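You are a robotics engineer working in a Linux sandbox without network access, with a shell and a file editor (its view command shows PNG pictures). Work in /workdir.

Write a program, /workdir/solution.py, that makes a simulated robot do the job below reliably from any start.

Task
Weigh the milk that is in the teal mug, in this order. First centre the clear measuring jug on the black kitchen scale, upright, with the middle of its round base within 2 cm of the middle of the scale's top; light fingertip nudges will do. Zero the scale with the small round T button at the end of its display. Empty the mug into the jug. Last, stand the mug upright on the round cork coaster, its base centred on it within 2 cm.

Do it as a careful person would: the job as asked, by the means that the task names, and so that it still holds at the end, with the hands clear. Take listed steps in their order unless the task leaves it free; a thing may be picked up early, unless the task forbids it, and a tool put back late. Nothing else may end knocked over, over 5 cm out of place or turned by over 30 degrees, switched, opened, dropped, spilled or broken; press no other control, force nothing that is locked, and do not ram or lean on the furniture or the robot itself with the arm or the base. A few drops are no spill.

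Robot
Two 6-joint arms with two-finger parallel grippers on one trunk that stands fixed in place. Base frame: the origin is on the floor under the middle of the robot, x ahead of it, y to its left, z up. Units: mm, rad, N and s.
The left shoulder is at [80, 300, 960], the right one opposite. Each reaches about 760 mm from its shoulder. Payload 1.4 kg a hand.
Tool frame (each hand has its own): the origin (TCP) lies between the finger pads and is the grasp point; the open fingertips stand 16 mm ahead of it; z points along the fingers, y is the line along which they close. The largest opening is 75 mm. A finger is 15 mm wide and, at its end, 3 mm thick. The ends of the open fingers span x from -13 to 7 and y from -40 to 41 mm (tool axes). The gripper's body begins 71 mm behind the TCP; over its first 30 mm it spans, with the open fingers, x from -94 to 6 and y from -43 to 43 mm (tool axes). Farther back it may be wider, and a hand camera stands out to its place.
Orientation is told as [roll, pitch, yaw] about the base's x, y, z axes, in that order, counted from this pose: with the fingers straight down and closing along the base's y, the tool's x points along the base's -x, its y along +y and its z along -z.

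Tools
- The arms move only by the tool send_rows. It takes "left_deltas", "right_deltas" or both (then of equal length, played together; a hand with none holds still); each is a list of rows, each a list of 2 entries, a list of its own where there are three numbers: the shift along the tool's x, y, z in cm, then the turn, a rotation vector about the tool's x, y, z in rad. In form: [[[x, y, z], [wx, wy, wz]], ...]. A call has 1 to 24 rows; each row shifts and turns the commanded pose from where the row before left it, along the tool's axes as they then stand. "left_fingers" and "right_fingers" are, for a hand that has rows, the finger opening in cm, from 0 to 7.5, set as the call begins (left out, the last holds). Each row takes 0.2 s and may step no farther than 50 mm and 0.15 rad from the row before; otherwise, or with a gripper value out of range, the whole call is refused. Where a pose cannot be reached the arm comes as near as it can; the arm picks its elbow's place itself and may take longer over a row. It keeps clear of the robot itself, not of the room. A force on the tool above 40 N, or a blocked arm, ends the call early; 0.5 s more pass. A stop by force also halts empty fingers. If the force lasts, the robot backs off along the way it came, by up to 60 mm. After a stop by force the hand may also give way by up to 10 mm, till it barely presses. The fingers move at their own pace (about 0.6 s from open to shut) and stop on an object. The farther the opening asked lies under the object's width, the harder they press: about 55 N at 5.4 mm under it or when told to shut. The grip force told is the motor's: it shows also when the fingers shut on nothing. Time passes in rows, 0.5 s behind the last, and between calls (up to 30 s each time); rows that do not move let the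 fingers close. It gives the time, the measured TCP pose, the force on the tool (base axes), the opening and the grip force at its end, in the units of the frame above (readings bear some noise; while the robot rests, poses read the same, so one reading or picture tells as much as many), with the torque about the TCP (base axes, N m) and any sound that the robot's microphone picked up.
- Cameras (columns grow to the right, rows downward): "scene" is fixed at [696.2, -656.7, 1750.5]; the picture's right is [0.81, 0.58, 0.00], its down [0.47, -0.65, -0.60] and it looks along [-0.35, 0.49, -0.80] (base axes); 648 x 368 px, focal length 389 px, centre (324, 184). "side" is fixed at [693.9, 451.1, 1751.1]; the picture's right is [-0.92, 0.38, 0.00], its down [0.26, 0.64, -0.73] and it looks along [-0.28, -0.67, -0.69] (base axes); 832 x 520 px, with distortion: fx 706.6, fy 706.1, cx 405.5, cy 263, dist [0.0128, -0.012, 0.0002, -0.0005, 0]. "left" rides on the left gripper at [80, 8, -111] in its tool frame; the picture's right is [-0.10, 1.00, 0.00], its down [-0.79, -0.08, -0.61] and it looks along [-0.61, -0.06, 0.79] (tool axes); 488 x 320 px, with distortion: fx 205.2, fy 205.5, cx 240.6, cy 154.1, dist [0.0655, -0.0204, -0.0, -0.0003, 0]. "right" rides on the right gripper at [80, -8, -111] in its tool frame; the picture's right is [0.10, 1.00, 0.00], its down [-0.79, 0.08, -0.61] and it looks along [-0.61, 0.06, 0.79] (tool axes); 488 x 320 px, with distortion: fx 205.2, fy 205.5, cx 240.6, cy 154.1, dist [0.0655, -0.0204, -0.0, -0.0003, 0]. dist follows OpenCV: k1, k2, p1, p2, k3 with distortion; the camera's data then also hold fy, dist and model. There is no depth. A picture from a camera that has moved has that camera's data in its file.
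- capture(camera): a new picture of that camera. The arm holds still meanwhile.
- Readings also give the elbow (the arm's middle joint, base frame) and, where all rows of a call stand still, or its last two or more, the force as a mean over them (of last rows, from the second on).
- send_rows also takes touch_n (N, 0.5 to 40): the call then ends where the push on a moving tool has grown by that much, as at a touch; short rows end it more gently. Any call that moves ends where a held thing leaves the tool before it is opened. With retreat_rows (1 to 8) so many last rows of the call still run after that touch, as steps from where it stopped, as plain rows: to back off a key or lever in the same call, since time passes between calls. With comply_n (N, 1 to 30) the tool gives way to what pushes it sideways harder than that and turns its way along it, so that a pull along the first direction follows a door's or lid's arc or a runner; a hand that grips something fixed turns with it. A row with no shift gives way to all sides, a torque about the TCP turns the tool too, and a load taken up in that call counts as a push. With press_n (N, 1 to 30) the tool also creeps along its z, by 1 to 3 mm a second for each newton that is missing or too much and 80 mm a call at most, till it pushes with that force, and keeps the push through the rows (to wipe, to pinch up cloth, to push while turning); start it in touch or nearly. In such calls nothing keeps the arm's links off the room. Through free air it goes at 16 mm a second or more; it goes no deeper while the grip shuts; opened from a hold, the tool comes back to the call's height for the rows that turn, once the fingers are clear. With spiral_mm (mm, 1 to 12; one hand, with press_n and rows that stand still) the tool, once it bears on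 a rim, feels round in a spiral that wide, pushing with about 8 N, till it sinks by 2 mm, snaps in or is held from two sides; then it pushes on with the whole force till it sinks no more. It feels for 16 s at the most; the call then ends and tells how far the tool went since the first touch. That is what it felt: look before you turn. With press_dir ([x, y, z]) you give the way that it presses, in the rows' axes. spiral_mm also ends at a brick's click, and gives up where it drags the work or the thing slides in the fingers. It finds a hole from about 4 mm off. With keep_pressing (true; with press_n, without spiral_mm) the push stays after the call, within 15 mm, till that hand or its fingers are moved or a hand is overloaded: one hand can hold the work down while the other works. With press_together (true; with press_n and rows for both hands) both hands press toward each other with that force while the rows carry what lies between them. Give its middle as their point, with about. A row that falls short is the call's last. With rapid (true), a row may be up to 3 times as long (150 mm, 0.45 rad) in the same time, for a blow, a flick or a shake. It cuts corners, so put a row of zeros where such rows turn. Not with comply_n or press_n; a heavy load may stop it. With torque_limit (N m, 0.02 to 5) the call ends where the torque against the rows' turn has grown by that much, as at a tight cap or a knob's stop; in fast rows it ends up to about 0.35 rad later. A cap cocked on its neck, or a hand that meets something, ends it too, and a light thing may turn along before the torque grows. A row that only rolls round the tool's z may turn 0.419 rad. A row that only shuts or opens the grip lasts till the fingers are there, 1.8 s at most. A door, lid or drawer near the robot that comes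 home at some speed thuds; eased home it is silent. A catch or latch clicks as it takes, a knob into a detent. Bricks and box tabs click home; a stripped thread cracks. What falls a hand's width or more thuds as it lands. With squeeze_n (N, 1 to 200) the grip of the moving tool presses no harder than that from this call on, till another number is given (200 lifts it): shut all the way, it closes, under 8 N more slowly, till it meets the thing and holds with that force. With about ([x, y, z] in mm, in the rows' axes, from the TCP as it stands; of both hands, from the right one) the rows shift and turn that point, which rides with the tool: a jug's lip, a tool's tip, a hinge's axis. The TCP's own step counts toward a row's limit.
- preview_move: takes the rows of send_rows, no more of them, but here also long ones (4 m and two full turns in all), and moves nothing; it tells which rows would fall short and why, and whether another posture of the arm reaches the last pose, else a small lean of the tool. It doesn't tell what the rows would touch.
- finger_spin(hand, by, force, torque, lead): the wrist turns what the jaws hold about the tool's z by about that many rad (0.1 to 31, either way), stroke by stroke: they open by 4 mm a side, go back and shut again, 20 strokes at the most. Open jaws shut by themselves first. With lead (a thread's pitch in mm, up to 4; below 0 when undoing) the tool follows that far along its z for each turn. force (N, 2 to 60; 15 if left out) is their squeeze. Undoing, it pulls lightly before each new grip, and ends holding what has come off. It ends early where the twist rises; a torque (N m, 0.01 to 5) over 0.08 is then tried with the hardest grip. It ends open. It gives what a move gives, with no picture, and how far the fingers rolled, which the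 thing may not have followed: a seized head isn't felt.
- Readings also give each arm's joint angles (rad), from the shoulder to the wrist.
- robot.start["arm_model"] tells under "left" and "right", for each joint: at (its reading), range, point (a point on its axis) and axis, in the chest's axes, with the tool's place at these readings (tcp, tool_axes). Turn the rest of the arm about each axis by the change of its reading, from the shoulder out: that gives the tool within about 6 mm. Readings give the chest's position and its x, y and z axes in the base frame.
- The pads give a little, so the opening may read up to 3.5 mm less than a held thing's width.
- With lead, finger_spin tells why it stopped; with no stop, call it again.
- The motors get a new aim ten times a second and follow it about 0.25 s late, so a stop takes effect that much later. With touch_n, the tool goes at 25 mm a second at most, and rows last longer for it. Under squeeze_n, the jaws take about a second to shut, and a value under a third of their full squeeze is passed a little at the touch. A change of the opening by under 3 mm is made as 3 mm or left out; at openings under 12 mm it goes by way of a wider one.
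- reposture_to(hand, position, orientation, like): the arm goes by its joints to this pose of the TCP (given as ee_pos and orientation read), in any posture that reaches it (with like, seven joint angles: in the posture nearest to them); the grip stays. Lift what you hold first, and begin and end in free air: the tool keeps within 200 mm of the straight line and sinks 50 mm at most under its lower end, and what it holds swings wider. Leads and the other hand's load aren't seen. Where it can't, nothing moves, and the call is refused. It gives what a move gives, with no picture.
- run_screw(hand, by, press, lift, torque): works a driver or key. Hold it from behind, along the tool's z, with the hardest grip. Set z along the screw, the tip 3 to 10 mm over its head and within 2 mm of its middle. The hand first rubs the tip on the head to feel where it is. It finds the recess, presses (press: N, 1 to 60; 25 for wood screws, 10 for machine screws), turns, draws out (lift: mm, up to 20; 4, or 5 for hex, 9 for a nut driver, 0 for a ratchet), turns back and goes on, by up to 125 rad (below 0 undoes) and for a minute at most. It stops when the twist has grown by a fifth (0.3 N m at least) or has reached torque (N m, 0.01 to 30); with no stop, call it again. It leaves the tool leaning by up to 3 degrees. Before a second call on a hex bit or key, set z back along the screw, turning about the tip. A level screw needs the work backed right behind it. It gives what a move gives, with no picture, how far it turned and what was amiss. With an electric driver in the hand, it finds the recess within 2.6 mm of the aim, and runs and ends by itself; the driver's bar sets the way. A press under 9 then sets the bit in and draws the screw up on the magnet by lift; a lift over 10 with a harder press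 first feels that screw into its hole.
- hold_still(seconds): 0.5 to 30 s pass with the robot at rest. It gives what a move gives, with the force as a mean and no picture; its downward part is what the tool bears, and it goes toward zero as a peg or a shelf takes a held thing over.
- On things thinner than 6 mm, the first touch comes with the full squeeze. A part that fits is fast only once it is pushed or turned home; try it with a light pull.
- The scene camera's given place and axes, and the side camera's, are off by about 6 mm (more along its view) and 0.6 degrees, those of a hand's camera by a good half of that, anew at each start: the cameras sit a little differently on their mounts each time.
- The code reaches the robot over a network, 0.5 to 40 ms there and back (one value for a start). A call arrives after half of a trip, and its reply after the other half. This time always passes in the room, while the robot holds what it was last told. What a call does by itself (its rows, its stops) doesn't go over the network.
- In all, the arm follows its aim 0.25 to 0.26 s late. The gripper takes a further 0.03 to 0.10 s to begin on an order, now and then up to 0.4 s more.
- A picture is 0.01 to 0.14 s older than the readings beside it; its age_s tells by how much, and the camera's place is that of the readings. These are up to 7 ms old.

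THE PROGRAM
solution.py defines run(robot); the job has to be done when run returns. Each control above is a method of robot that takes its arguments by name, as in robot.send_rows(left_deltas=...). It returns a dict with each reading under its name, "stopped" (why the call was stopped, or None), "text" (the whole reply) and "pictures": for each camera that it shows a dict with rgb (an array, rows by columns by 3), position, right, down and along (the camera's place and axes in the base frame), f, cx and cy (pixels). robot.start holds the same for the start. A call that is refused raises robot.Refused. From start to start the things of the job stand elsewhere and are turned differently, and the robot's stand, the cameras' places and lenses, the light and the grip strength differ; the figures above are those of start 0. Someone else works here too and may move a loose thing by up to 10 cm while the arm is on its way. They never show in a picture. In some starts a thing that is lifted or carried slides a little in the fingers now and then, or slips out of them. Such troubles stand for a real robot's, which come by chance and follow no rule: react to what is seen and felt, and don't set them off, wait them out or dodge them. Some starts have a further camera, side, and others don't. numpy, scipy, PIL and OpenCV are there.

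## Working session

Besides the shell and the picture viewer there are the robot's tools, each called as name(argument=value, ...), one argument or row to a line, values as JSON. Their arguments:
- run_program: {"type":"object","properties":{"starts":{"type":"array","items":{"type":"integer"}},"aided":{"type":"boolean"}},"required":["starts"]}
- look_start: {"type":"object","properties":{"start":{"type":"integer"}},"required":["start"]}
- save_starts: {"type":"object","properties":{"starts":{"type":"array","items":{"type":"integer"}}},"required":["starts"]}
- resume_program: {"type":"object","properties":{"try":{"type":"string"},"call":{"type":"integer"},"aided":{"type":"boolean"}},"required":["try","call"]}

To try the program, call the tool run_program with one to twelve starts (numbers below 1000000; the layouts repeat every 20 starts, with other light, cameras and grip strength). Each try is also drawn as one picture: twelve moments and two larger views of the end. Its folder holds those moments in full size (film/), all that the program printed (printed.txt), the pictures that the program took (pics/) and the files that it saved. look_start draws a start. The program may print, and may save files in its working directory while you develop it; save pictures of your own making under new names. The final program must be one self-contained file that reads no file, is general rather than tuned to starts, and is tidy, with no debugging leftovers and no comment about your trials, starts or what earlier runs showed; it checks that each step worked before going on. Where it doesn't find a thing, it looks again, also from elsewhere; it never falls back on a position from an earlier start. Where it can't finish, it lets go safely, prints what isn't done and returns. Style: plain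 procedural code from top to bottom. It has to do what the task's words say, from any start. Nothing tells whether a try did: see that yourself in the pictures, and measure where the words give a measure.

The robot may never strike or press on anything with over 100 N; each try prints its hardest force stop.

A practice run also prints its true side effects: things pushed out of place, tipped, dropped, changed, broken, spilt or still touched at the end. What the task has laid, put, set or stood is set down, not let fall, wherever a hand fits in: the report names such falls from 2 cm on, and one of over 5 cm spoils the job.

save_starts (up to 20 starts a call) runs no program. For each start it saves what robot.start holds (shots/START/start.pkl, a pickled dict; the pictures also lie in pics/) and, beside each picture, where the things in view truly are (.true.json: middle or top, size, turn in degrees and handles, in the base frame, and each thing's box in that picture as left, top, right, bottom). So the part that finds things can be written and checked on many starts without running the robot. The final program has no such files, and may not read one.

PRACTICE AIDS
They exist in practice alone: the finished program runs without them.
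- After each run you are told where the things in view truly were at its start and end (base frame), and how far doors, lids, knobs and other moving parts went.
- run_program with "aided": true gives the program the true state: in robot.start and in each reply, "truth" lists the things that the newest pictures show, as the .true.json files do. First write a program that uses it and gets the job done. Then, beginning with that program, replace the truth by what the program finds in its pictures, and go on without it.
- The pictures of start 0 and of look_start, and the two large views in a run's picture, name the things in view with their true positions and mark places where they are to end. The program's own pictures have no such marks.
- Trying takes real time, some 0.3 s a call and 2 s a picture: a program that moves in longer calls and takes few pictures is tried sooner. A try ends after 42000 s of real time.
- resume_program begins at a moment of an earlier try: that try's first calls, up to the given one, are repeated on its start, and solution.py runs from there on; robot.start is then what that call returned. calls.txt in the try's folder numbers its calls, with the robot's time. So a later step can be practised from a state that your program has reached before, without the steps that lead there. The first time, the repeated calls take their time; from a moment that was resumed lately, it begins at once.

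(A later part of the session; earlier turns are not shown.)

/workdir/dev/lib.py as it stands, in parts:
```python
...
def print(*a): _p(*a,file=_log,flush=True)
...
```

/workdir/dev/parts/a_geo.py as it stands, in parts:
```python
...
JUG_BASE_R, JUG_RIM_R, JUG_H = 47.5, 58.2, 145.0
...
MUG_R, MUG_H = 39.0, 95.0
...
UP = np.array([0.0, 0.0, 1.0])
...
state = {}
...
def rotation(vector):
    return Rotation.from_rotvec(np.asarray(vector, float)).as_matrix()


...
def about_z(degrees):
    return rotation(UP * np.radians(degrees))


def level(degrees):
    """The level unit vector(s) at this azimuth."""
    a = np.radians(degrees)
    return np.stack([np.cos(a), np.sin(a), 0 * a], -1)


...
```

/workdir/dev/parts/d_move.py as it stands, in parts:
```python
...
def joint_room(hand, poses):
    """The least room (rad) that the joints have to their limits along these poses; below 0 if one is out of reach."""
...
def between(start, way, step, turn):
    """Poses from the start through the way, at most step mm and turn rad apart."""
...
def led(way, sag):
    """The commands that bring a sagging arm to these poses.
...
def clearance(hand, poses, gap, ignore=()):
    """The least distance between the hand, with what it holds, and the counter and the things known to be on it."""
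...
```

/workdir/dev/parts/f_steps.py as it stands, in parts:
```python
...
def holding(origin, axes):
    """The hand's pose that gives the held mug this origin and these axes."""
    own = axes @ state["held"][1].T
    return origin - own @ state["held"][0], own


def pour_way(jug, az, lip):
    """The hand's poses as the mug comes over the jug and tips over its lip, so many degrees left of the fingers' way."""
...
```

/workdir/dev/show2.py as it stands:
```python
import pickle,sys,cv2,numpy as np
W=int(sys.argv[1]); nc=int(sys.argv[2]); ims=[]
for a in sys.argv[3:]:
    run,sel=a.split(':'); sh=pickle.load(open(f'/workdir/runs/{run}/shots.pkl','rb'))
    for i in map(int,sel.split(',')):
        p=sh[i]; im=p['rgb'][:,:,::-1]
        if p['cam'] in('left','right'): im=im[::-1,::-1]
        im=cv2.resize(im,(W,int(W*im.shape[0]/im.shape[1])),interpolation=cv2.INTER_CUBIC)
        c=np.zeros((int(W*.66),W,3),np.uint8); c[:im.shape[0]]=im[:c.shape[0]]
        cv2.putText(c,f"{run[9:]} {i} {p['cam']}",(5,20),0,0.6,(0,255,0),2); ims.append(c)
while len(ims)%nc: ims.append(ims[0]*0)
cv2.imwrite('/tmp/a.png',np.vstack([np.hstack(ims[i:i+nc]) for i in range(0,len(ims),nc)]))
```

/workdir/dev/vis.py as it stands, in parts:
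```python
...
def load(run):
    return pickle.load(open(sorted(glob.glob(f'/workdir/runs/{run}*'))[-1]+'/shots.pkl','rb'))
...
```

```bash
cd /workdir/dev; cat parts/c_mug.py parts/c_find.py parts/c_jug.py; grep -n "shot\|see coaster" ../runs/014_start1/log.txt | tail -22 | cut -c1-120
```

```text
def mug_outline(camera):
    """The edges of the mug's teal wall as seen from this point of the mug's frame."""
    facing, radius = azimuth(camera), MUG_R - 0.8
    half = np.degrees(np.arccos(min(0.9, radius / np.hypot(*camera[:2]))))
    left, right = radius * level(facing - half), radius * level(facing + half)
    steep = np.clip(camera[2] / np.linalg.norm(camera - MUG_R * level(facing)), 0, 1)
    foot = arc(UP * 5 * (1 - np.sqrt(1 - steep ** 2)), radius - 5 * (1 - steep), 14, facing - 0.8 * half, facing + 0.8 * half)
    rim = arc(UP * MUG_H, radius - (1.5 if camera[2] > MUG_H else 1), 14, facing + 0.8 * half, facing - 0.8 * half)
    return np.vstack([segments([left + UP * 90, left + UP * 12], 5), foot,
                      segments([right + UP * 12, right + UP * 90], 5), rim])


def mug_votes(view, spots):
    """For a mug at each of these spots: the share of teal on its wall, and just outside it."""
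    toward = view["position"] - spots
    facing = azimuth(toward)[:, None]
    half = np.degrees(np.arccos(np.minimum(0.9, MUG_R / np.hypot(toward[:, :1], toward[:, 1:2]))))
    wall = [[a, MUG_R, z] for a in (-0.7, -0.35, 0, 0.35, 0.7) for z in (10, 35, 60, 88)]
    around = [[a, MUG_R + 6, z] for a in (-1, 1) for z in (12, 40, 60, 85)]
    around += [[a, r, z] for a in (-0.6, -0.2, 0.2, 0.6) for r, z in ((MUG_R, -7), (MUG_R - 8, MUG_H + 6))]
    teal = (view["teal"] - 0.4) * view["free"]
    shares = []
    for part in (np.array(wall), np.array(around)):
        points = spots[:, None] + part[:, 1:2] * level(facing + half * part[:, 0]) + part[:, 2:] * UP
        shares.append(sample(teal, project(view, points)).mean(1) + 0.4)
    return shares


def find_mug(view, near=None, reach=150):
    """The mug's pose, without its turn: a teal wall with no teal round it."""
    spots = lattice(*search_area(near, reach, 7), COUNTER + view["slack"][1] * np.arange(-6.0, 7, 2))
    for step in (3, 0):
        inside, outside = mug_votes(view, spots)
        best = spots[np.argmax(inside - outside - 0.001 * np.abs(spots[:, 2] - COUNTER))]
        spots = best + step * lattice(*[np.arange(-4.0, 5)] * 3) * [1, 1, min(1, view["slack"][1])]
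    return fit_mug(view, [best[0], best[1], 0, best[2] - COUNTER, 0, 0])


def fit_mug(view, pose, shift=40):
    for tint, reach in ((-TEAL, 5), (None, 4), (None, 2)):
        pose, found = fit_pose(view, mug_outline(seen_from(view, pose)["position"]), pose, tint, 15, [reach], shift)
    inside, outside = mug_votes(seen_from(view, pose), np.zeros((1, 3)))
    return pose, found.mean(), (inside - outside)[0]


def handle_votes(view):
    """For each turn of the mug, 0 to 359 degrees, how much teal lies where its handle would stick out."""
    line = segments(MUG_HANDLE, 4).mean(1)
    points = line[:, :1] * level(np.arange(360.0))[:, None] + line[:, 1:] * UP
    wall = np.vstack([arc(UP * z, MUG_R + 4, 24)[:, 0] for z in (0, MUG_H + 2)])
    beside = view["free"].copy()
    cv2.fillConvexPoly(beside, cv2.convexHull(np.clip(project(view, wall), -2000, 2000).astype(np.int32)), 0)
    width = view["focal"][0] * 3 / np.linalg.norm(view["position"])
    teal = cv2.GaussianBlur(view["teal"], (0, 0), max(0.5, width)) - 0.25
    return sample(teal * beside, project(view, points)).mean(1)


def clean_edges(view, pieces, half):
    """From 0 to 1, how well the pieces lie on a single edge that runs their way, unlike the wood's stripes."""
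    middle, _, normal = piece_frames(view, pieces)
    step, clear = colour_step(view, middle, half * normal)
    along = colour_step(view, middle, half * normal[..., ::-1] * [1, -1])[0]
    within = colour_step(view, middle - (2 * half + 0.5) * normal, half * normal)[0]
    edge = clear * np.maximum(step_size(step, None) - 0.7 * (step_size(along, None) + step_size(within, None)), 0)
    return (edge / (edge + 3 * half)).mean(-1)


def without_mug(view):
    return dict(view, free=view["free"] * cv2.erode((view["teal"] < 0.3).astype(np.float32), np.ones((5, 5))))


def coaster_votes(view, poses, half):
    """For a coaster with each of these poses: a clean edge round its top, which is plain and warm-coloured."""
    disc = np.vstack([arc(UP * COASTER_H, radius, count)[:, 0] for radius, count in ((11, 4), (24, 9), (36, 15))])
    plain = sample(view["plain"], project(view, placed(view, poses, disc))).mean(1)
    return clean_edges(view, placed(view, poses, arc(UP * COASTER_H, COASTER_R - 1, 28)), half) + plain - 0.5


def coaster_under(view):
    """Where the coaster's middle lies under a standing mug, for a view in the mug's frame, and its votes."""
    facing, view = azimuth(view["position"]), without_mug(view)
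    pieces = np.vstack([arc((0, 0, 0), COASTER_R - 1, 22, facing - 110, facing + 110),
                        arc(-UP * (COASTER_H - 1), COASTER_R, 14, facing - 70, facing + 70)])
    spots = lattice(*search_area((0, 0), 45, 1.5), [-1.0])
    votes = clean_edges(view, spots[:, None, None] + pieces, 1.2)
    return spots[np.argmax(votes)], votes.max()


def find_coaster(view, near, reach, taken):
    """The coaster's pose and its votes. Places that other things take up are left out."""
    slopes = [cv2.Sobel(view["colour"], -1, *order, scale=0.3) for order in ((1, 0), (0, 1))]
    slope = np.sqrt((np.array(slopes) ** 2).sum(0).mean(-1))
    view = without_mug(view)
    view["plain"] = view["free"] * (view["wood"] > 0.45 * view["woodiness"]) * (0.5 - slope / (slope + 12))
    spots = lattice(*search_area(near, reach, 4))
    for place, size in taken:
        spots = spots[np.linalg.norm(spots - place[:2], axis=1) > size]
    across = level(azimuth(view["axes"][2]) + 90)[:2]
    errors = [(0, 0)] if view["slack"][0] < 2 else lattice([-10, 0, 10], [-5, -2.5, 0, 2.5, 5])
    rough = []
    for height, tilt in errors:
        poses = np.c_[spots, np.tile([0, height, *tilt * across], (len(spots), 1))]
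        rough += peaks_of(poses, coaster_votes(view, poses, 2 if len(errors) > 1 else 1.3), 4, 25)
    fits = [climb(view, lambda tries: coaster_votes(view, tries, 1.3), guess, 6, 0.01, 0.6)
            for guess in peaks_of(np.array(rough), coaster_votes(view, np.array(rough), 2), 4, 25)]
    state["rival"] = max([fit[1] for fit in fits if np.linalg.norm((fit[0] - max(fits, key=lambda fit: fit[1])[0])[:2]) > 40] + [0])  #DEV
    return max(fits, key=lambda fit: fit[1])

# ---------------------------------------------------------------- finding things
# A pose is [x, y, yaw, height error, tilt about x, tilt about y]. The last three stand for the
# error in the camera's own pose, which turns about view["pivot"].

def placed(view, pose, points):
    """Points of a thing with this pose, or with each of many poses, where the view's camera data put them."""
    pose = np.asarray(pose, float)
    tilt = rotation(np.radians(pose[..., [4, 5, 5]]) * [1, 1, 0]).swapaxes(-1, -2)
    turn = rotation(np.radians(pose[..., 2:3]) * UP).swapaxes(-1, -2)
    origin = pose[..., None, [0, 1, 3]] + UP * COUNTER - view["pivot"]
    moved = (np.reshape(points, (-1, 3)) @ turn + origin) @ tilt + view["pivot"]
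    return moved.reshape(pose.shape[:-1] + np.shape(points))


def frame_of(view, pose):
    """The origin and axes of a thing with this pose."""
    return placed(view, pose, np.zeros(3)), rotation(np.radians([pose[4], pose[5], 0])) @ about_z(pose[2])


def seen_from(view, pose):
    return reframe(view, *frame_of(view, pose))


def fit_pose(view, pieces, guess, tint, contrast, reaches, shift=40, turn=0.01):
    """Refines a pose until these pieces of the thing's outline lie on edges."""
    height, tilt = view["slack"]
    return fit_edges(view, lambda pose: placed(view, pose, pieces), guess, np.r_[guess[:3], 0, 0, 0],
                     [shift, shift, turn, height, tilt, tilt], tint, contrast, reaches)


def climb(view, score, guess, shift, turn, start=1.0):
    """The pose near this guess that scores best, by drawing ever closer samples round the best ones."""
    spread = np.array([shift, shift, turn, view["slack"][0], view["slack"][1], view["slack"][1]])
    draw, centre, scatter = np.random.default_rng(0), np.zeros(6), np.diag([1, 1, 1, start, start ** 2, start ** 2])
    for _ in range(10):
        tries = draw.multivariate_normal(centre, scatter, 400)
        merit = score(guess + tries * spread) - 0.005 * ((tries + guess / spread)[:, 3:] ** 2).sum(1)
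        best = tries[np.argsort(-merit)[:40]]
        centre, scatter = best.mean(0), 1.4 * np.cov(best.T)
    return guess + centre * spread, merit.max()


def search_area(near, reach, step):
    """Grid lines over the counter: round a place, or over all that the arms can reach."""
    if near is None:
        return np.arange(320.0, 830, step), np.arange(-680.0, 420, step)
    return [c + np.arange(-reach, reach + 1.0, step) for c in near[:2]]


def peaks_of(places, votes, count, apart):
    """The best places that lie well apart from one another."""
    votes, best = votes.copy(), []
    for _ in range(count):
        best.append(places[np.argmax(votes)])
        votes[np.linalg.norm((places - best[-1])[:, :3], axis=1) < apart] = -9
    return best


def box_outline(centre, half, corner, step):
    """A rounded rectangle on the scale's top, anticlockwise."""
    middles = np.array([(1, 1), (-1, 1), (-1, -1), (1, -1)]) * (np.array(half) - corner) + centre
    corners = [np.r_[middle, SCALE_TOP] + corner * level(90 * i + a) for i, middle in enumerate(middles)
               for a in ((0, 30, 60, 90) if corner else (0,))]
    return segments(corners, step, closed=True)


def scale_outline(camera):
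    """The edges of the scale and of its display as seen from this point, and the tint outside each."""
    plate, display = box_outline((0, 0), SCALE_HALF, SCALE_CORNER, 9), box_outline(DISPLAY, DISPLAY_HALF, 0, 4.5)
    outward = np.cross(plate[:, 1] - plate[:, 0], UP)
    plate[((camera - plate[:, 0]) * outward).sum(1) > 0, :, 2] -= SCALE_SLAB
    return np.vstack([plate, display]), np.array([WOOD] * len(plate) + [-LIGHT] * len(display))


def scale_votes(view, poses, detail=2):
    """For a scale with each of these poses: dark and grey within it, wood round it, a bright display, sharp edges."""
    def mean_on(image, centre, half, corner, margins, step):
        points = np.vstack([box_outline(centre, np.add(half, m), corner, step).mean(1) for m in margins])
        return sample(image * view["free"], project(view, placed(view, poses, points))).mean(1)

    def edges_on(pieces, tint, half):
        return edge_votes(view, placed(view, poses, pieces), tint, 30, half).mean(1)

    bright = np.clip(np.log((view["light"] + 20) / 125), -0.6, 0.6)
    wood = np.clip(view["wood"] / view["woodiness"] / 0.25 - 2, -1, 1) / 2
    counter = wood + 0.4 * np.minimum(bright, 0)
    votes = (mean_on(counter, (0, 0), SCALE_HALF, SCALE_CORNER, (7, 16), 40)
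             - mean_on(counter, (0, 0), SCALE_HALF, SCALE_CORNER, (-5, -14, -45), 40))
    if detail:
        votes += 0.7 * (mean_on(bright - np.maximum(wood, 0), DISPLAY, DISPLAY_HALF, 0, (-2, -5), 12)
                        - mean_on(bright, DISPLAY, DISPLAY_HALF, 0, (3, 7), 12))
        votes += edges_on(box_outline((0, 0), SCALE_HALF, SCALE_CORNER, 25), None, 2.5)
    if detail > 1:
        display = np.vstack([segments(side, np.linalg.norm(side[1] - side[0]) / 4) for side in box_outline(DISPLAY, DISPLAY_HALF, 0, 99)])
        votes = 0.4 * votes + 0.8 * edges_on(display, -LIGHT, 1.5) \
            + 0.4 * edges_on(arc(BUTTON - UP, BUTTON_R, 8), None, 1.5)
    return votes


def find_scale(view, near=None):
    """The scale's pose, a grey plate on wood with a bright display at one end, and how well it fits."""
    tilts = np.unique(np.round(view["slack"][1] * np.array([-1.0, 0, 1])))
    poses = lattice(*search_area(near, 120, 15), np.arange(-90.0, 90, 15), [0.0], [0.0], tilts)
    rough = [climb(view, lambda tries: scale_votes(view, tries, 1), guess + [0, 0, flip, 0, 0, 0], 12, 8)
             for guess in peaks_of(poses, scale_votes(view, poses, 0), 4, 40) for flip in (0, 180)]
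    best = [pose for pose, _ in sorted(rough, key=lambda c: -c[1])[:2]]
    best += [climb(view, lambda tries: scale_votes(view, tries), pose, 7, 2, 0.4)[0] for pose in best]
    return max((fit_scale(view, pose) for pose in best), key=lambda fit: fit[1])


def fit_scale(view, guess):
    pieces, tints = scale_outline(seen_from(view, guess)["position"])
    pose, found = fit_pose(view, pieces, guess, tints, 12, (3, 2), turn=10)
    support = (found[tints[:, 0] > 0].mean() + found[tints[:, 0] < 0].mean()) / 2
    return pose, (support + scale_votes(view, pose[None])[0] / 1.6) / 2


def digits_shown(view):
    """How many digits the display shows, by the width of its writing; 0 if it cannot be read."""
    spots = lattice(DISPLAY[0] + np.arange(-6, 7), np.arange(-27, 28), [SCALE_TOP])
    light = sample(view["light"], project(view, spots)).reshape(13, -1)
    ink = np.flatnonzero((light < 0.8 * cv2.morphologyEx(light, cv2.MORPH_CLOSE, np.ones((1, 11)))).any(0))
    return max(0, round((np.ptp(ink) - 19) / 9)) if len(ink) else 0


def band_edges(pieces, camera, half_width):
    """Both edges of a strip along these pieces, as the camera sees it, with the strip on their left."""
    side = np.cross(pieces.mean(-2) - camera, pieces[..., 1, :] - pieces[..., 0, :])
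    side /= np.linalg.norm(side, axis=-1, keepdims=True)
    shift = (side * half_width(side)[..., None])[..., None, :]
    return np.concatenate([pieces + shift, (pieces - shift)[..., ::-1, :]], -3)


def jug_outline(camera):
    """The jug's foot and its two sides as seen from this point of its frame, with the plastic on their left."""
    facing, distance = azimuth(camera), np.hypot(*camera[:2])
    flare = (JUG_RIM_R - JUG_BASE_R) / JUG_H
    half = np.degrees(np.arccos(np.clip((JUG_BASE_R + flare * camera[2]) / distance, 0, 0.9)))
    left, right = ([JUG_BASE_R * level(a) + UP * 5, JUG_RIM_R * level(a) + UP * JUG_H] for a in (facing - half, facing + half))
    return arc(UP * 2.5, JUG_BASE_R, 24, facing - half, facing + half), np.vstack([segments(left[::-1], 10), segments(right, 10)])


def jug_votes(view, spots):
    """For a jug at each of these spots: lighter within its foot than before it, and a dark line up each side."""
    foot, sides = jug_outline(view["position"] - spots.mean(0))
    middle, _, normal = piece_frames(view, spots[:, None, None] + foot)
    step, clear = colour_step(view, middle, -1.3 * normal)
    lighter = step @ LIGHT * clear
    middle, _, normal = piece_frames(view, spots[:, None, None] + sides)
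    inside, line, outside = (sample(view["light"], middle + offset * normal) for offset in (-1.8, 0, 1.8))
    darker = (np.minimum(inside, outside) - line) * colour_step(view, middle, 2 * normal)[1]
    return ((lighter / (np.abs(lighter) + 6)).mean(1) + (darker / (np.abs(darker) + 4)).mean(1)) / 2


def find_jug(view, near, reach):
    """The middle of the jug's base, for a view in the scale's frame, and its votes."""
    spots = lattice(*search_area(near, reach, 2.5), [SCALE_TOP])
    cells = np.unique(spots // 60, axis=0, return_inverse=True)[1].ravel()
    votes = np.zeros(len(spots))
    for cell in range(cells.max() + 1):
        votes[cells == cell] = jug_votes(view, spots[cells == cell])
    fits = []
    for spot in peaks_of(spots, votes, 3, 15):
        close = spot + lattice(*[np.arange(-3.0, 3.1, 0.75)] * 2, [0.0])
        votes = jug_votes(view, close)
        fits.append((close[np.argmax(votes)], votes.max()))
    state["rival"] = sorted(fit[1] for fit in fits)[1]  #DEV
    return max(fits, key=lambda fit: fit[1])


def jug_handle_votes(view, spot):
    """For each turn of the jug, 0 to 359 degrees, how well its handle fits the view."""
    line = segments(JUG_HANDLE, 5)
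    outward = level(np.arange(360.0))[:, None]
    pieces = spot + line[..., :1] * outward[:, None] + line[..., 1:] * UP
    edges = band_edges(pieces, view["position"], lambda side: np.hypot(4.7, 9.5 * (side * np.cross(UP, outward)).sum(-1)))
    apart = np.ones_like(view["free"])
    for a, b in np.clip(project(view, spot + np.vstack(jug_outline(view["position"] - spot))), -2000, 2000).round().astype(int):
        cv2.line(apart, a, b, 0, 2)
    middle, _, normal = piece_frames(view, edges)
    step, clear = colour_step(view, middle, -1.3 * normal)
    haze = step @ HAZE * clear * sample(apart, middle)
    return (haze / (np.abs(haze) + 4)).reshape(360, 2, -1).min(1).mean(1)
178:   shot 32 right
185:   shot 33 right
186:   see coaster [ 479.7 -479.7   -0.     7.1   -0.4   -1.7] 0.54 -true [5.8 0.3 9.7]
192:   shot 34 right
194:   shot 35 right
195:   see coaster [ 525.4 -491.7   -0.    -0.9   -3.9    8.5] 0.3 -true [ 27.3 -19.9 -14.7]
216:   shot 36 right
225:   shot 37 right
228:   shot 38 side
230:   shot 39 scene
238:   shot 40 right
241:   shot 41 side
243:   shot 42 scene
263:   shot 43 right
266:   shot 44 right
273:   shot 45 right
274:   see coaster [ 479.2 -473.7   -0.1    7.    -0.9   -1.8] 0.59 -true [ 6.8  3.  10.6]
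280:   shot 46 right
282:   shot 47 right
283:   see coaster [ 476.3 -472.8   -0.     8.7   -3.6   -1.1] 0.53 -true [ 1.5 -0.8 12.5]
299:   shot 48 right
303:   shot 49 left
```

```bash
cd /workdir/dev; python show2.py 700 2 014_start1:33,35,36,47; grep -h -A12 "## stand" ../runs/01[0-4]*/log.txt -A40 | grep "see coaster" | cut -c1-100; cat per.py ds.py
```

```text
   see coaster [ 456.5 -449.9   -0.     4.2   -1.8   -1.1] 0.45 -true [ 4.  -6.   8.7]
   see coaster [ 455.8 -449.9   -0.     4.7   -1.9   -1.2] 0.45 -true [ 3.2 -5.7  7.6]
   see coaster [ 447.5 -584.2   -0.     1.9   -4.1    2.3] 0.23 -true [  46.4 -125.2    8.4]
   see coaster [664.5 -29.   -0.    0.1   0.    0. ] 0.34 -true [268.5 439.1   0.1]
   see coaster [ 386.8 -452.4   -0.    -0.     0.    -0. ] 0.39 -true [-9.2 15.6 -0. ]
   see coaster [ 456.3 -586.8   -0.     0.2   -3.9    2.2] 0.24 -true [  55.3 -127.5    6.1]
   see coaster [ 794.1 -179.7    0.    -0.1   -0.    -0. ] 0.21 -true [398.1 288.3  -0.1]
   see coaster [ 387.7 -451.9    0.     0.1    0.     0. ] 0.41 -true [-8.3 16.1  0.1]
   see coaster [705.5 -25.   -0.   11.2   3.    2.3] 0.23 -true [303.2 451.3  13.4]
   see coaster [ 449.7 -582.9   -0.     1.4   -4.     2.1] 0.19 -true [  48.9 -123.9    8. ]
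   see coaster [ 401.2 -468.2    0.    -0.1   -0.    -0. ] 0.41 -true [ 5.2 -0.2 -0.2]
   see coaster [ 386.6 -452.3    0.    -0.1    0.    -0. ] 0.48 -true [-9.4 15.7 -0.1]
   see coaster [ 600.4 -456.4   -0.     1.9   -2.1    2.7] 0.17 -true [  85.  -101.5   -4.2]
   see coaster [ 511.8 -365.4    0.    -0.1    0.    -0. ] 0.39 -true [ 2.9 -5.4 -0.1]
   see coaster [358.  364.7   0.   -0.   -0.   -0. ] 0.11 -true [-151.   724.7   -0. ]
   see coaster [ 595.5 -465.6    0.     4.1   -0.3    2.3] 0.17 -true [  81.  -106.4   -3.9]
   see coaster [ 511.8 -365.1    0.    -0.1    0.    -0. ] 0.35 -true [ 2.8 -5.1 -0.1]
   see coaster [357.2 365.1   0.    0.   -0.    0. ] 0.14 -true [-151.8  725.1    0. ]
   see coaster [ 691.5 -559.2    0.     3.5    1.1   -0.3] 0.19 -true [ 183.4 -196.     0.1]
   see coaster [ 608.7 -461.8    0.    12.6   -1.5    4.7] 0.12 -true [  89.3 -105.    -2.9]
   see coaster [ 511.8 -365.3    0.    -0.1    0.    -0. ] 0.41 -true [ 2.8 -5.3 -0.1]
   see coaster [356.7 365.3   0.    0.    0.    0. ] 0.12 -true [-152.3  725.3    0. ]
   see coaster [736.1  63.9   0.   -2.1   0.8  -0.7] 0.11 -true [229.  426.3   5.2]
   see coaster [ 488.2 -400.2   -0.    -0.5    0.3    0.1] 0.48 -true [ 4.9  3.4 -0.9]
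   see coaster [ 488.3 -399.7   -0.    -1.5    0.1   -0.2] 0.42 -true [ 5.8  3.6 -1.2]
   see coaster [ 528.3 -501.     0.     2.4   -5.4    5.5] 0.34 -true [ 38.7 -31.4  -4.9]
   see coaster [ 655.2 -421.2    0.    -2.6   -1.8    5.8] 0.35 -true [164.1  55.8 -28.2]
   see coaster [ 575.3 -568.3   -0.     9.4    2.2   -4.1] 0.19 -true [103.2 -84.2   7.2]
   see coaster [ 640.3 -685.3   -0.    -0.2    0.    -0. ] 0.23 -true [ 162.3 -204.3   -0.2]
   see coaster [ 482.4 -479.1    0.     0.2    0.     0. ] 0.41 -true [4.4 1.9 0.2]
   see coaster [ 645.5 -421.     0.     4.9   -4.     6.1] 0.35 -true [152.8  50.5 -24. ]
   see coaster [ 738.5 -365.2   -0.     6.1   -0.4    4.6] 0.27 -true [252.1 115.1 -11.6]
   see coaster [ 840.2 -378.9    0.     8.3   -2.3    2.4] 0.2 -true [357.7  97.7   0.2]
   see coaster [ 460.3 -542.2    0.    10.3   -2.2    1.2] 0.4 -true [-6.1 -5.4 10.5]
   see coaster [ 460.2 -539.6   -0.1    6.5   -4.2    0.2] 0.5 -true [-4.1 -6.8  9.7]
   see coaster [ 431.  -539.     0.    -2.    -0.     1.2] 0.51 -true [-5.6 -0.  -4.1]
   see coaster [ 431.4 -536.6   -0.    -1.1   -0.1    1.5] 0.45 -true [-5.3  2.2 -3. ]
   see coaster [ 393.7 -466.    -0.     1.1    0.4    0.1] 0.35 -true [-2.5  2.9  0.5]
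   see coaster [ 393.1 -465.6   -0.     0.7    1.    -1. ] 0.24 -true [-1.2  4.1  1.4]
   see coaster [ 391.4 -471.    -0.     0.3   -0.     0. ] 0.21 -true [-4.6 -3.   0.4]
   see coaster [637.7 -20.9  -0.   -0.3   0.    0. ] 0.22 -true [241.7 447.1  -0.3]
   see coaster [ 391.  -470.4   -0.1    0.4   -0.     0. ] 0.37 -true [-5.  -2.4  0.4]
   see coaster [ 386.5 -460.6   -0.1    0.2   -0.    -0. ] 0.45 -true [-9.4  7.4  0.2]
   see coaster [ 388.3 -468.6    0.1   -1.5   -0.2    0.6] 0.6 -true [-9.4 -1.3 -1.9]
   see coaster [ 396.2 -464.7   -0.     0.4    0.5   -0.6] 0.25 -true [1.3 4.2 1. ]
   see coaster [ 479.7 -479.7   -0.     7.1   -0.4   -1.7] 0.54 -true [5.8 0.3 9.7]
   see coaster [ 525.4 -491.7   -0.    -0.9   -3.9    8.5] 0.3 -true [ 27.3 -19.9 -14.7]
   see coaster [ 479.2 -473.7   -0.1    7.    -0.9   -1.8] 0.59 -true [ 6.8  3.  10.6]
   see coaster [ 476.3 -472.8   -0.     8.7   -3.6   -1.1] 0.53 -true [ 1.5 -0.8 12.5]
   see coaster [ 465.1 -537.8    0.     5.9   -3.4    0.2] 0.6 -true [ 0.5 -4.7 13.8]
   see coaster [ 463.2 -540.8   -0.     5.9   -3.8    0.6] 0.52 -true [-2.  -7.8  8.5]
   see coaster [ 514.  -419.4    0.     3.3   -1.9   -2.1] 0.51 -true [ 3.1 -4.  11. ]
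   see coaster [ 564.6 -455.3    0.    -4.1    2.1    6. ] 0.2 -true [ 34.4 -30.4 -19.4]
   see coaster [ 509.1 -361.    -0.    -0.4    0.8    3.4] 0.52 -true [-9.1  1.1 -6.7]
   see coaster [ 507.5 -359.4   -0.    -7.1    1.3   -0.4] 0.24 -true [-0.7  3.3 -6.8]
   see coaster [ 466.3 -458.7   -0.     0.8   -0.1   -2.8] 0.4 -true [ 0.1 -0.9  4.1]
   see coaster [ 516.4 -479.9    0.    -4.2    0.8   10.2] 0.1 -true [ 20.3 -20.2 -26.1]
   see coaster [ 511.8 -450.9   -0.    -0.1   -2.8    0.3] 0.59 -true [ 0.2 -6.6  6.2]
   see coaster [ 509.1 -450.9    0.     1.    -3.4    1.5] 0.33 -true [-4.9 -6.8  0.9]
import glob
for _f in sorted(glob.glob('/workdir/dev/parts/[a-f]_*.py')): exec(compile(open(_f).read(),_f,'exec'))
import pickle
from vis import save, start, rpy2R
np.set_printoptions(precision=1,suppress=True,linewidth=190)
def shots(run): return pickle.load(open(f'/workdir/runs/{run}/shots.pkl','rb'))
def draw(im,view,pieces,col=(0,255,0),k=1,ok=None):
    e=project(view,pieces)
    for i,(a,b) in enumerate(e):
        m=((a+b)/2+.5)*k-.5
        if abs(m).max()<5000: cv2.circle(im,tuple(int(v*8) for v in m),8,col if ok is None or ok[i] else (255,0,255),-1,cv2.LINE_AA,3)
def big(p,k=2,g=0.75): return cv2.resize((255*(p['rgb']/255.)**g).astype(np.uint8),None,fx=k,fy=k,interpolation=cv2.INTER_CUBIC)
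def toolpose(p):
    h=p['cam']; return np.array(p['read'][h+'_ee_pos'],float),rpy2R(p['read'][h+'_orientation']),p['read'][h+'_finger_gap']
_cal={}
def hv(p,key=None):
    "calibrated view of a recorded picture"
    v=make_view(p)
    if p.get('cam') in('left','right'):
        P,R,g=toolpose(p); t=reframe(v,P,R); k=(key,p['cam'])
        if k not in _cal or key is None: _cal[k]=mount_error(t,g)[0]
        t['position']=t['position']+_cal[k]; t['free']=gripper_mask(t,g)
        v.update(position=v['position']+R@_cal[k],free=t['free'],pivot=P,slack=(7,3.5))
    else: v.update(pivot=v['position'],slack=(1,0.02))
    return v
def rv(p):
    "view of a shot recorded by devlog"
    v=make_view(p)
    if p['cam'] not in HANDS: return dict(v,pivot=v['position'],slack=(1,.02))
    P,R,g=toolpose(p); t=reframe(v,P,R); sh=p['mount'][p['cam']][0]
    if p['mount'][p['cam']][1]==0 and g>70: sh=mount_error(t,g)[0]
    return dict(v,position=v['position']+R@sh,free=gripper_mask(dict(t,position=t['position']+sh),g),pivot=P,slack=SLACK)
SLACK=(7,3.5)
def tcp_err(p,v,x):
    c=p['truth']['kitchen scale']['centre']; P=toolpose(p)[0]; O,A=frame_of(v,x); return ((P-O)@A+[c[0],c[1],920]-P).round()
def log(*a): pass
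def tag(*a): pass
def dev_seen(*a): pass
"cache of observer views in the scale frame, with the true jug offset"
from per import *
import os,sys
def tr(p,n):
    t=p['truth'].get(n)
    if t is None: return None
    c=np.array(t['centre'],float); c[2]=t['foot_top_z'][0]
    return c-{'mug':19.5,'measuring jug':15}.get(n,0)*level(t['yaw']),t['yaw']
def observer(runs):
    out=[]
    for r in runs:
        f=f'/tmp/obs_{r}.pkl'
        if not os.path.exists(f):
            L=[];last=None
            for i,p in enumerate(shots(r)):
                if p['cam']!='left': continue
                sc=tr(p,'kitchen scale')[0]; j,yaw=tr(p,'measuring jug'); key=(tuple((j-sc)[:2].round()),p['tag'],tuple(np.round(np.array(p['read']['right_ee_pos'])/60)))
                if key==last: continue
                last=key; v=rv(p); x,q=find_scale(v,sc); w=seen_from(v,x)
                L.append((r,i,p['tag'],{k:w[k] for k in w if k not in('teal',)},(j-sc)[:2],yaw))
            pickle.dump(L,open(f,'wb'))
        out+=pickle.load(open(f,'rb'))
    return out
if __name__=='__main__': print(len(observer(sys.argv[1:])))
```

View /tmp/a.png

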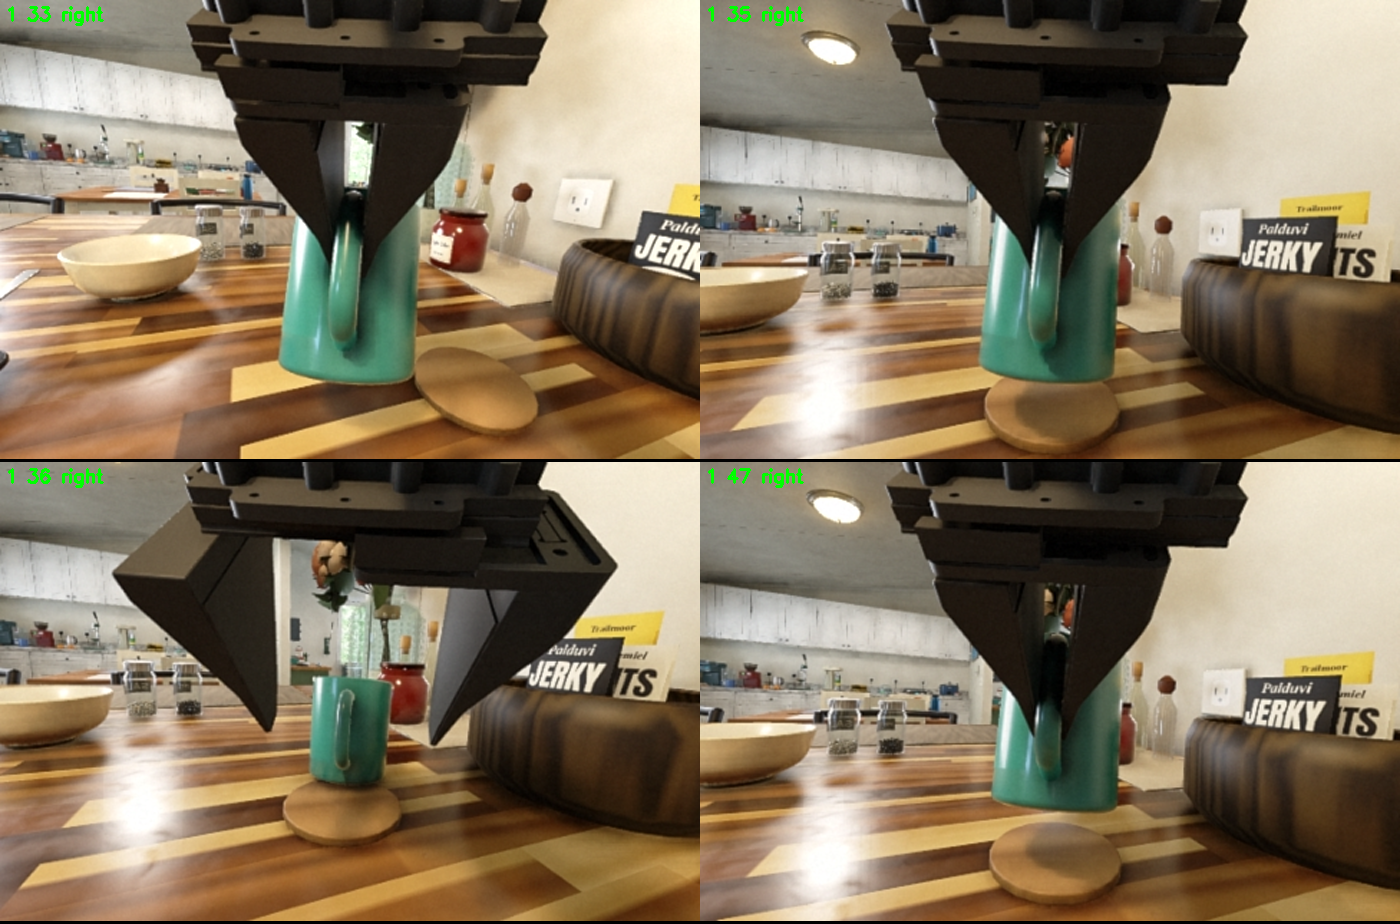

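```bash
cd /workdir/dev; for r in 014_start26 014_start1 014_start12 014_start4 014_start9 014_start13; do echo == $r; awk '/lifted/{f=1} /## stand/{f=0} f' ../runs/$r/log.txt | grep "miss\|pour\|lifted\|!!" | sed 's/array//g; s/  */ /g' | cut -c1-110; done; python - <<'E'
from per import *
import pickle
S=pickle.load(open('/workdir/runs/014_start30/state83.pkl','rb')); state.update(S)
print(state['arm']['right']['range'], state['arm']['right']['point'])
jug=state['things']['jug']['origin']
for az,lip in((30,105),(20,105),(40,105),(40,90),(30,97)):
  way=pour_way(jug,az,lip)
  for k in (1.25,1,.7,0): print(az,lip,k,[round(float(joint_room('right',led([w],k*state['sag']))),2) for w in way])
E
```

```text
== 014_start26
 lifted (([ 630.2, -322.4, 958. ]), 170.0, 1)
## pour call 75
 pour [ 16.6 21.1 30. 105. ]
 miss [-10.4 -4.1 -4.9] [-14.1 1.2 5. ] sag [ 4. 0.2 25.7 5.7 -36.2 -0.6]
 miss [ 0.5 -0.9 -2.2] [-0.2 0.7 -1.4] sag [ -7. -1.6 21.9 -8.5 -35. 4.4]
 miss [6. 0.3 2.3] [ 7. -2.1 -5.5] sag [ -7. -1.6 21.9 -8.5 -35. 4.4]
 miss [ 2.1 -2.9 15.1] [11.5 -5.6 -5.9] sag [ -7. -1.6 21.9 -8.5 -35. 4.4]
 miss [ 0.5 -1.4 4.8] [ 3.9 -0.3 -0.9] sag [ -6.9 -1.4 31.5 3. -40.6 -1.5]
 miss [-0.5 0.5 -2.8] [-0.3 1.9 0.9] sag [ -6.4 -2.6 35.9 7. -40.9 -2.4]
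 miss [-1. -3.4 -4.8] [-7.9 0.5 2.6] sag [ -3.9 -1.5 21.6 4.2 -24.6 -1.4]
== 014_start1
 lifted (([ 512.1, -286.1, 951. ]), 168.0, 4)
## pour call 67
 pour [21.5 29. 60. 90. ]
 miss [-13.6 -7. -21.9] [-28.3 18.4 12.8] sag [ 2.5 2. 19.9 11.8 -32.8 -3.5]
 miss [ 3.8 0.2 -0.6] [ 1.2 0.3 -2.9] sag [ -6.5 0.2 15.1 -16.5 -14.3 9.3]
 miss [13.3 -0.3 7.6] [-1.7 -7.4 -5.5] sag [ -6.5 0.2 15.1 -16.5 -14.3 9.3]
 miss [-0.1 0.2 9.5] [-1.2 -3.7 -0.1] sag [ 0.7 1.7 15.8 -18.2 -21.7 3.7]
 miss [-1.1 -0.9 2.2] [ 0.3 -0.4 0.1] sag [ -0.7 1.2 21.9 -19.4 -25.4 3.6]
 miss [-4. -0.6 11.7] [ 0. -7.7 -1.1] sag [ -0.7 1.2 21.9 -19.4 -25.4 3.6]
 miss [-1.4 -1.2 -0.7] [ 2.3 0.4 -1. ] sag [ -7.1 -0.3 26.2 -19.3 -33.1 2.5]
 miss [ -2. -0.8 -15.8] [1.8 9.4 4.3] sag [ -4.3 -0.2 15.7 -11.6 -19.8 1.5]
 miss [ 1.5 0.3 -0.4] [-1.4 0.6 -0.3] sag [ -0.4 -0.1 8.5 -9.8 -10.5 5.8]
 lifted (([ 541.4, -510.9, 966. ]), 153.0, 9)
== 014_start12
 lifted (([ 536.1, -408.5, 952. ]), 151.0, 2)
## pour call 79
 pour [ 9.8 12.3 50. 90. ]
 miss [-10.8 -4.7 -15.7] [-26.5 8.2 12.4] sag [ 3.7 2.8 20.9 11.7 -27.5 -4. ]
 miss [ 1.3 -1.4 -1.1] [-2.3 0.5 -2.3] sag [ -6.8 3.6 12.4 -14.9 -19.3 8.4]
 miss [11. -1.9 12.7] [ 3.7 -11.1 -7.4] sag [ -6.8 3.6 12.4 -14.9 -19.3 8.4]
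 miss [ 2.6 -1.3 2.5] [ 2. -2. -1.6] sag [ -3. 2.7 15.5 -11.2 -30.4 1. ]
 miss [-1.6 -0.1 11.5] [ 6.5 -7.3 -2.2] sag [ -3. 2.7 15.5 -11.2 -30.4 1. ]
 miss [-1. 0.8 1.8] [ 3.2 -0.7 0.5] sag [ -7.1 0.7 20.3 -4.7 -37.7 -1.2]
 miss [ -0.7 -1.9 -12.1] [-4.1 9.4 4.3] sag [ -4.2 0.4 12.2 -2.8 -22.6 -0.7]
 miss [-0.3 0. -4.8] [-0.5 3.1 -0.6] sag [ -0.6 1.5 8. -6.9 -13.3 3.6]
== 014_start4
 lifted (([ 642.3, -372.9, 950. ]), -171.0, 1)
## pour call 72
 pour [ 8.3 11.8 60. 90. ]
 miss [-15.2 0.3 -31.9] [-5.7 19.7 7.8] sag [ 0.3 -2.6 27.3 -12.1 -34.8 2.5]
 miss [ 0.4 -0.8 -0.2] [ 2.6 1.9 -2.7] sag [ -6.7 2.3 13.2 -17.8 -15.1 10.3]
 miss [12.5 -3.4 9.5] [-1.9 -6.9 -6.1] sag [ -6.7 2.3 13.2 -17.8 -15.1 10.3]
 miss [ 1. -1.1 9.3] [-0.1 -3.7 -1.9] sag [ -0.5 1.4 16.3 -19.7 -22. 4.2]
 miss [-0.8 -1.5 -1.1] [-0.3 0.8 -0.5] sag [ -1.7 0.6 22.1 -19.8 -25.7 2.3]
 miss [-4. -1.3 9.4] [-1.3 -6. -0. ] sag [ -1.7 0.6 22.1 -19.8 -25.7 2.3]
 miss [ 0.4 -0.1 1.3] [ 1.3 -0.3 -0.3] sag [ -7.1 -1.5 25.7 -21.1 -31.7 2.3]
 miss [ -1.7 0.8 -13.9] [4.1 9.6 4.3] sag [ -4.3 -0.9 15.4 -12.7 -19. 1.4]
 miss [ 0.8 0.9 -2.1] [-0.8 0.2 -0.2] sag [ 0.4 -0.1 10.6 -8.6 -9.4 5.7]
== 014_start9
 lifted (([ 548.8, -286. , 945. ]), 165.0, 2)
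## pour call 71
 pour [21.1 24.6 60. 90. ]
 miss [ -7.7 -6.9 -19.8] [-22.1 13.4 10.4] sag [ 2.5 1.4 17.9 12.3 -27. -2.6]
 miss [-3.7 0. 4.9] [-4.8 -0.8 -0.7] sag [ -2.7 0.1 10.1 -9.8 -13.6 7.8]
 miss [ 8.4 -2. 12.9] [-5.6 -9.4 -3.5] sag [ -2.7 0.1 10.1 -9.8 -13.6 7.8]
 miss [ 0.9 -0.5 9.8] [-1.5 -5.2 -1.5] sag [ -1.3 -0.9 14.6 -15.4 -23.1 4.3]
 miss [-2.1 -0.3 3.5] [-0.1 -0.6 0.2] sag [ -3.4 -1.6 19.7 -16.8 -28.3 2.8]
 miss [-1. 1.9 9.3] [ 0.7 -6.2 0.1] sag [ -3.4 -1.6 19.7 -16.8 -28.3 2.8]
 miss [-1.5 0.6 -0. ] [1.9 0.1 0. ] sag [ -6. -1.4 23.2 -16.1 -34.4 3. ]
 miss [ -2. -2. -15.3] [ 2. 10. 4.6] sag [ -3.6 -0.9 13.9 -9.7 -20.7 1.8]
 miss [ 1.3 -1.1 0.2] [-1.2 1.2 -2.2] sag [ 1. -1.4 7.5 -7.7 -10.7 6.4]
== 014_start13
 lifted (([ 652.5, -343.4, 954. ]), 176.0, 1)
## pour call 67
 pour [14.7 18.2 60. 90. ]
 miss [ -8.2 -5.7 -38.2] [-13.7 22.4 7.6] sag [ 0.4 -0.4 26.5 1.9 -35.7 0.5]
 miss [-1.9 0. 4.3] [-3.3 -2.3 -0.6] sag [ -2.1 2. 8.4 -11.7 -13.3 8.1]
 miss [ 7.2 -0.2 16.1] [-4.4 -9.6 -3.9] sag [ -2.1 2. 8.4 -11.7 -13.3 8.1]
 miss [ 1.2 -0.5 8.6] [-1.5 -4.6 -0.2] sag [ -1.7 2.7 16. -16.1 -22.9 4.2]
 miss [-2. -1.1 0.7] [0.1 0.3 0.3] sag [ -2.5 1.5 20.5 -17.6 -27.5 4. ]
 miss [-1.8 -1.8 9.5] [ 1.2 -7.1 -1.1] sag [ -2.5 1.5 20.5 -17.6 -27.5 4. ]
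 miss [-1.2 -0.3 0.9] [ 2. -0.4 -0.1] sag [ -6.7 -1.5 23.3 -16.4 -34.7 2.9]
 miss [ -2.5 -1. -17.6] [2.5 9.2 5.1] sag [ -4. -0.9 14. -9.8 -20.8 1.7]
 miss [ 1.1 0.2 -4.5] [ 0.6 2.5 -1.1] sag [ 0.5 -1.1 4.7 -7.3 -11.6 6.8]
[[-2.6 -1.5  0.  -1.5  0.  -2.1]
 [ 3.   2.1  3.1  1.5  3.1  2.1]] [[  59.8 -300.2  919.3]
 [  79.8 -300.3  960.2]
 [ 198.3 -300.8 1196.1]
 [ 440.5 -301.8 1125.7]
 [ 480.2 -302.  1051.8]
 [ 440.8 -302.  1016.4]]
30 105 1.25 [0.49, -1.0, 0.7, 0.99, 0.88, 0.59, 0.26]
30 105 1 [0.55, -1.0, 0.73, 1.02, 0.87, 0.6, 0.25]
30 105 0.7 [0.61, -1.0, 0.77, 1.04, 0.86, 0.59, 0.24]
30 105 0 [0.73, 0.28, 0.84, 1.1, 0.83, 0.56, 0.21]
20 105 1.25 [0.61, -1.0, 0.67, 0.94, 0.8, 0.5, 0.11]
20 105 1 [0.65, -1.0, 0.7, 0.95, 0.8, 0.5, 0.11]
20 105 0.7 [0.71, 0.04, 0.74, 0.96, 0.81, 0.5, 0.11]
20 105 0 [0.82, 0.34, 0.81, 0.98, 0.81, 0.5, 0.1]
40 105 1.25 [-1.0, -1.0, 0.66, 0.99, 0.9, 0.61, 0.31]
40 105 1 [0.13, -1.0, 0.69, 1.02, 0.91, 0.62, 0.31]
40 105 0.7 [0.28, -1.0, 0.73, 1.04, 0.9, 0.63, 0.32]
40 105 0 [0.49, -1.0, 0.82, 1.08, 0.85, 0.62, 0.3]
40 90 1.25 [0.24, -1.0, 0.03, 0.66, 0.83, 0.54, 0.11]
40 90 1 [0.35, -1.0, 0.22, 0.7, 0.82, 0.53, 0.11]
40 90 0.7 [0.43, -1.0, 0.34, 0.75, 0.81, 0.52, 0.1]
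40 90 0 [0.59, -1.0, 0.5, 0.84, 0.78, 0.5, 0.08]
30 97 1.25 [0.55, -1.0, 0.5, 0.83, 0.83, 0.52, 0.11]
30 97 1 [0.6, -1.0, 0.54, 0.86, 0.82, 0.52, 0.1]
30 97 0.7 [0.66, -1.0, 0.59, 0.89, 0.82, 0.52, 0.1]
30 97 0 [0.78, -1.0, 0.69, 0.96, 0.8, 0.51, 0.09]
```

```bash
cd /workdir/dev; cat > t57.py <<'E'
from per import *
import pickle,per
S=pickle.load(open('/workdir/runs/014_start30/state83.pkl','rb')); state.update(S)
jug=state['things']['jug']['origin']
def pour_way(jug, az, lip, P):
    facing, rim, upright = level(az + lip), jug + JUG_H * UP, about_z(az + 180)
    way = [holding(rim + 25 * UP - 100 * level(az) - 50 * facing, upright)]
    for tilt, back, short, above in P:
        axes = rotation(np.cross(UP, facing) * np.radians(tilt)) @ upright
        way.append(holding(rim + above * UP - back * facing - short*level(az) - axes @ (MUG_R * level(180 + lip) + MUG_H * UP), axes))
    return way
rest=[(60,0,0,54),(75,-5,0,36),(90,-5,0,24),(112,-5,0,22)]
for first in ([(30,30,0,100),(45,10,0,72)],[(30,20,25,100),(45,10,8,72)],[(30,15,35,100),(45,10,8,72)],[(35,20,20,92),(45,10,8,72)]):
  print(first)
  for lip in (90,105):
    o=[]
    for az in range(10,61,10):
        way=pour_way(jug,az,lip,first+rest)
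        there, back = between(way[0], way, 50, 0.3), between(way[-1], way[-2:2:-1] + way[:1], 50, 0.3)
        o.append('%4d/%5.2f/%5.2f'%(clearance('right',there+back,10),joint_room('right',led(there,1.25*state['sag'])),joint_room('right',led(back,.7*state['sag']))))
    print(lip,*o)
E
python t57.py; grep -h "true lip" ../runs/01[0-4]*/log.txt | awk 'NR%4==1' | cut -c1-60; ls ../runs/014_start26; cat ../runs/014_start26/*.txt | grep -i "ml" | head
```

```text
[(30, 30, 0, 100), (45, 10, 0, 72)]
90  -76/-1.00/-1.00  -41/-1.00/ 0.16    1/-1.00/ 0.25    6/-1.00/ 0.31    6/-1.00/-1.00    6/-1.00/-1.00
105  -17/-1.00/ 0.16    5/-1.00/ 0.29    5/-1.00/ 0.41    5/-1.00/ 0.29    5/-1.00/-1.00    5/-1.00/-1.00
[(30, 20, 25, 100), (45, 10, 8, 72)]
90  -76/-1.00/-1.00  -41/-1.00/ 0.16    1/-1.00/ 0.25    6/-1.00/ 0.31    6/-1.00/-1.00    6/-1.00/-1.00
105  -17/-1.00/ 0.16    5/ 0.11/ 0.29    5/ 0.26/ 0.41    5/-1.00/ 0.29    5/-1.00/-1.00    5/-1.00/-1.00
[(30, 15, 35, 100), (45, 10, 8, 72)]
90  -76/-1.00/-1.00  -41/-1.00/ 0.16    1/-1.00/ 0.25    6/-1.00/ 0.31    6/-1.00/-1.00    6/-1.00/-1.00
105  -17/-1.00/ 0.16    5/ 0.11/ 0.29    5/ 0.26/ 0.41    5/-1.00/ 0.29    5/-1.00/-1.00    5/-1.00/-1.00
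[(35, 20, 20, 92), (45, 10, 8, 72)]
90  -76/-1.00/-1.00  -41/-1.00/ 0.16    1/-1.00/ 0.25    6/-1.00/ 0.31    6/-1.00/-1.00    6/-1.00/-1.00
105  -17/-1.00/ 0.16    5/ 0.11/ 0.29    5/ 0.26/ 0.41    5/-1.00/ 0.29    5/-1.00/-1.00    5/-1.00/-1.00
      true lip [ 34.7 -28.9 101.6] tilt 30 true-believed [  
      true lip [ 38.  -15.   99.6] tilt 32 true-believed [ 0
      true lip [  7.1 -29.3  95.9] tilt 31 true-believed [-9
      true lip [ 25.5 -33.3 104.2] tilt 31 true-believed [ 0
      true lip [ 32.5 -27.6  92.3] tilt 26 true-believed [  
      true lip [ 29.9 -25.8 103.3] tilt 26 true-believed [-1
      true lip [ 31.  -14.1  96.6] tilt 31 true-believed [-0
      true lip [ 34.1 -13.3  97.9] tilt 32 true-believed [0.
      true lip [ 33.3 -31.7  97.5] tilt 27 true-believed [  
      true lip [ 24.  -27.2 103. ] tilt 27 true-believed [-0
      true lip [ 33.6 -24.7  94.6] tilt 28 true-believed [ 1
      true lip [  9.5 -25.5  93.3] tilt 34 true-believed [0.
      true lip [ 21.5 -23.6  90.8] tilt 33 true-believed [-2
      true lip [ 35.4 -21.5 111.7] tilt 27 true-believed [-3
calls.txt
film
film.png
log.txt
pics
printed.txt
shots.pkl
solution.py
state10.pkl
state32.pkl
state41.pkl
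state43.pkl
state55.pkl
state75.pkl
state92.pkl
```

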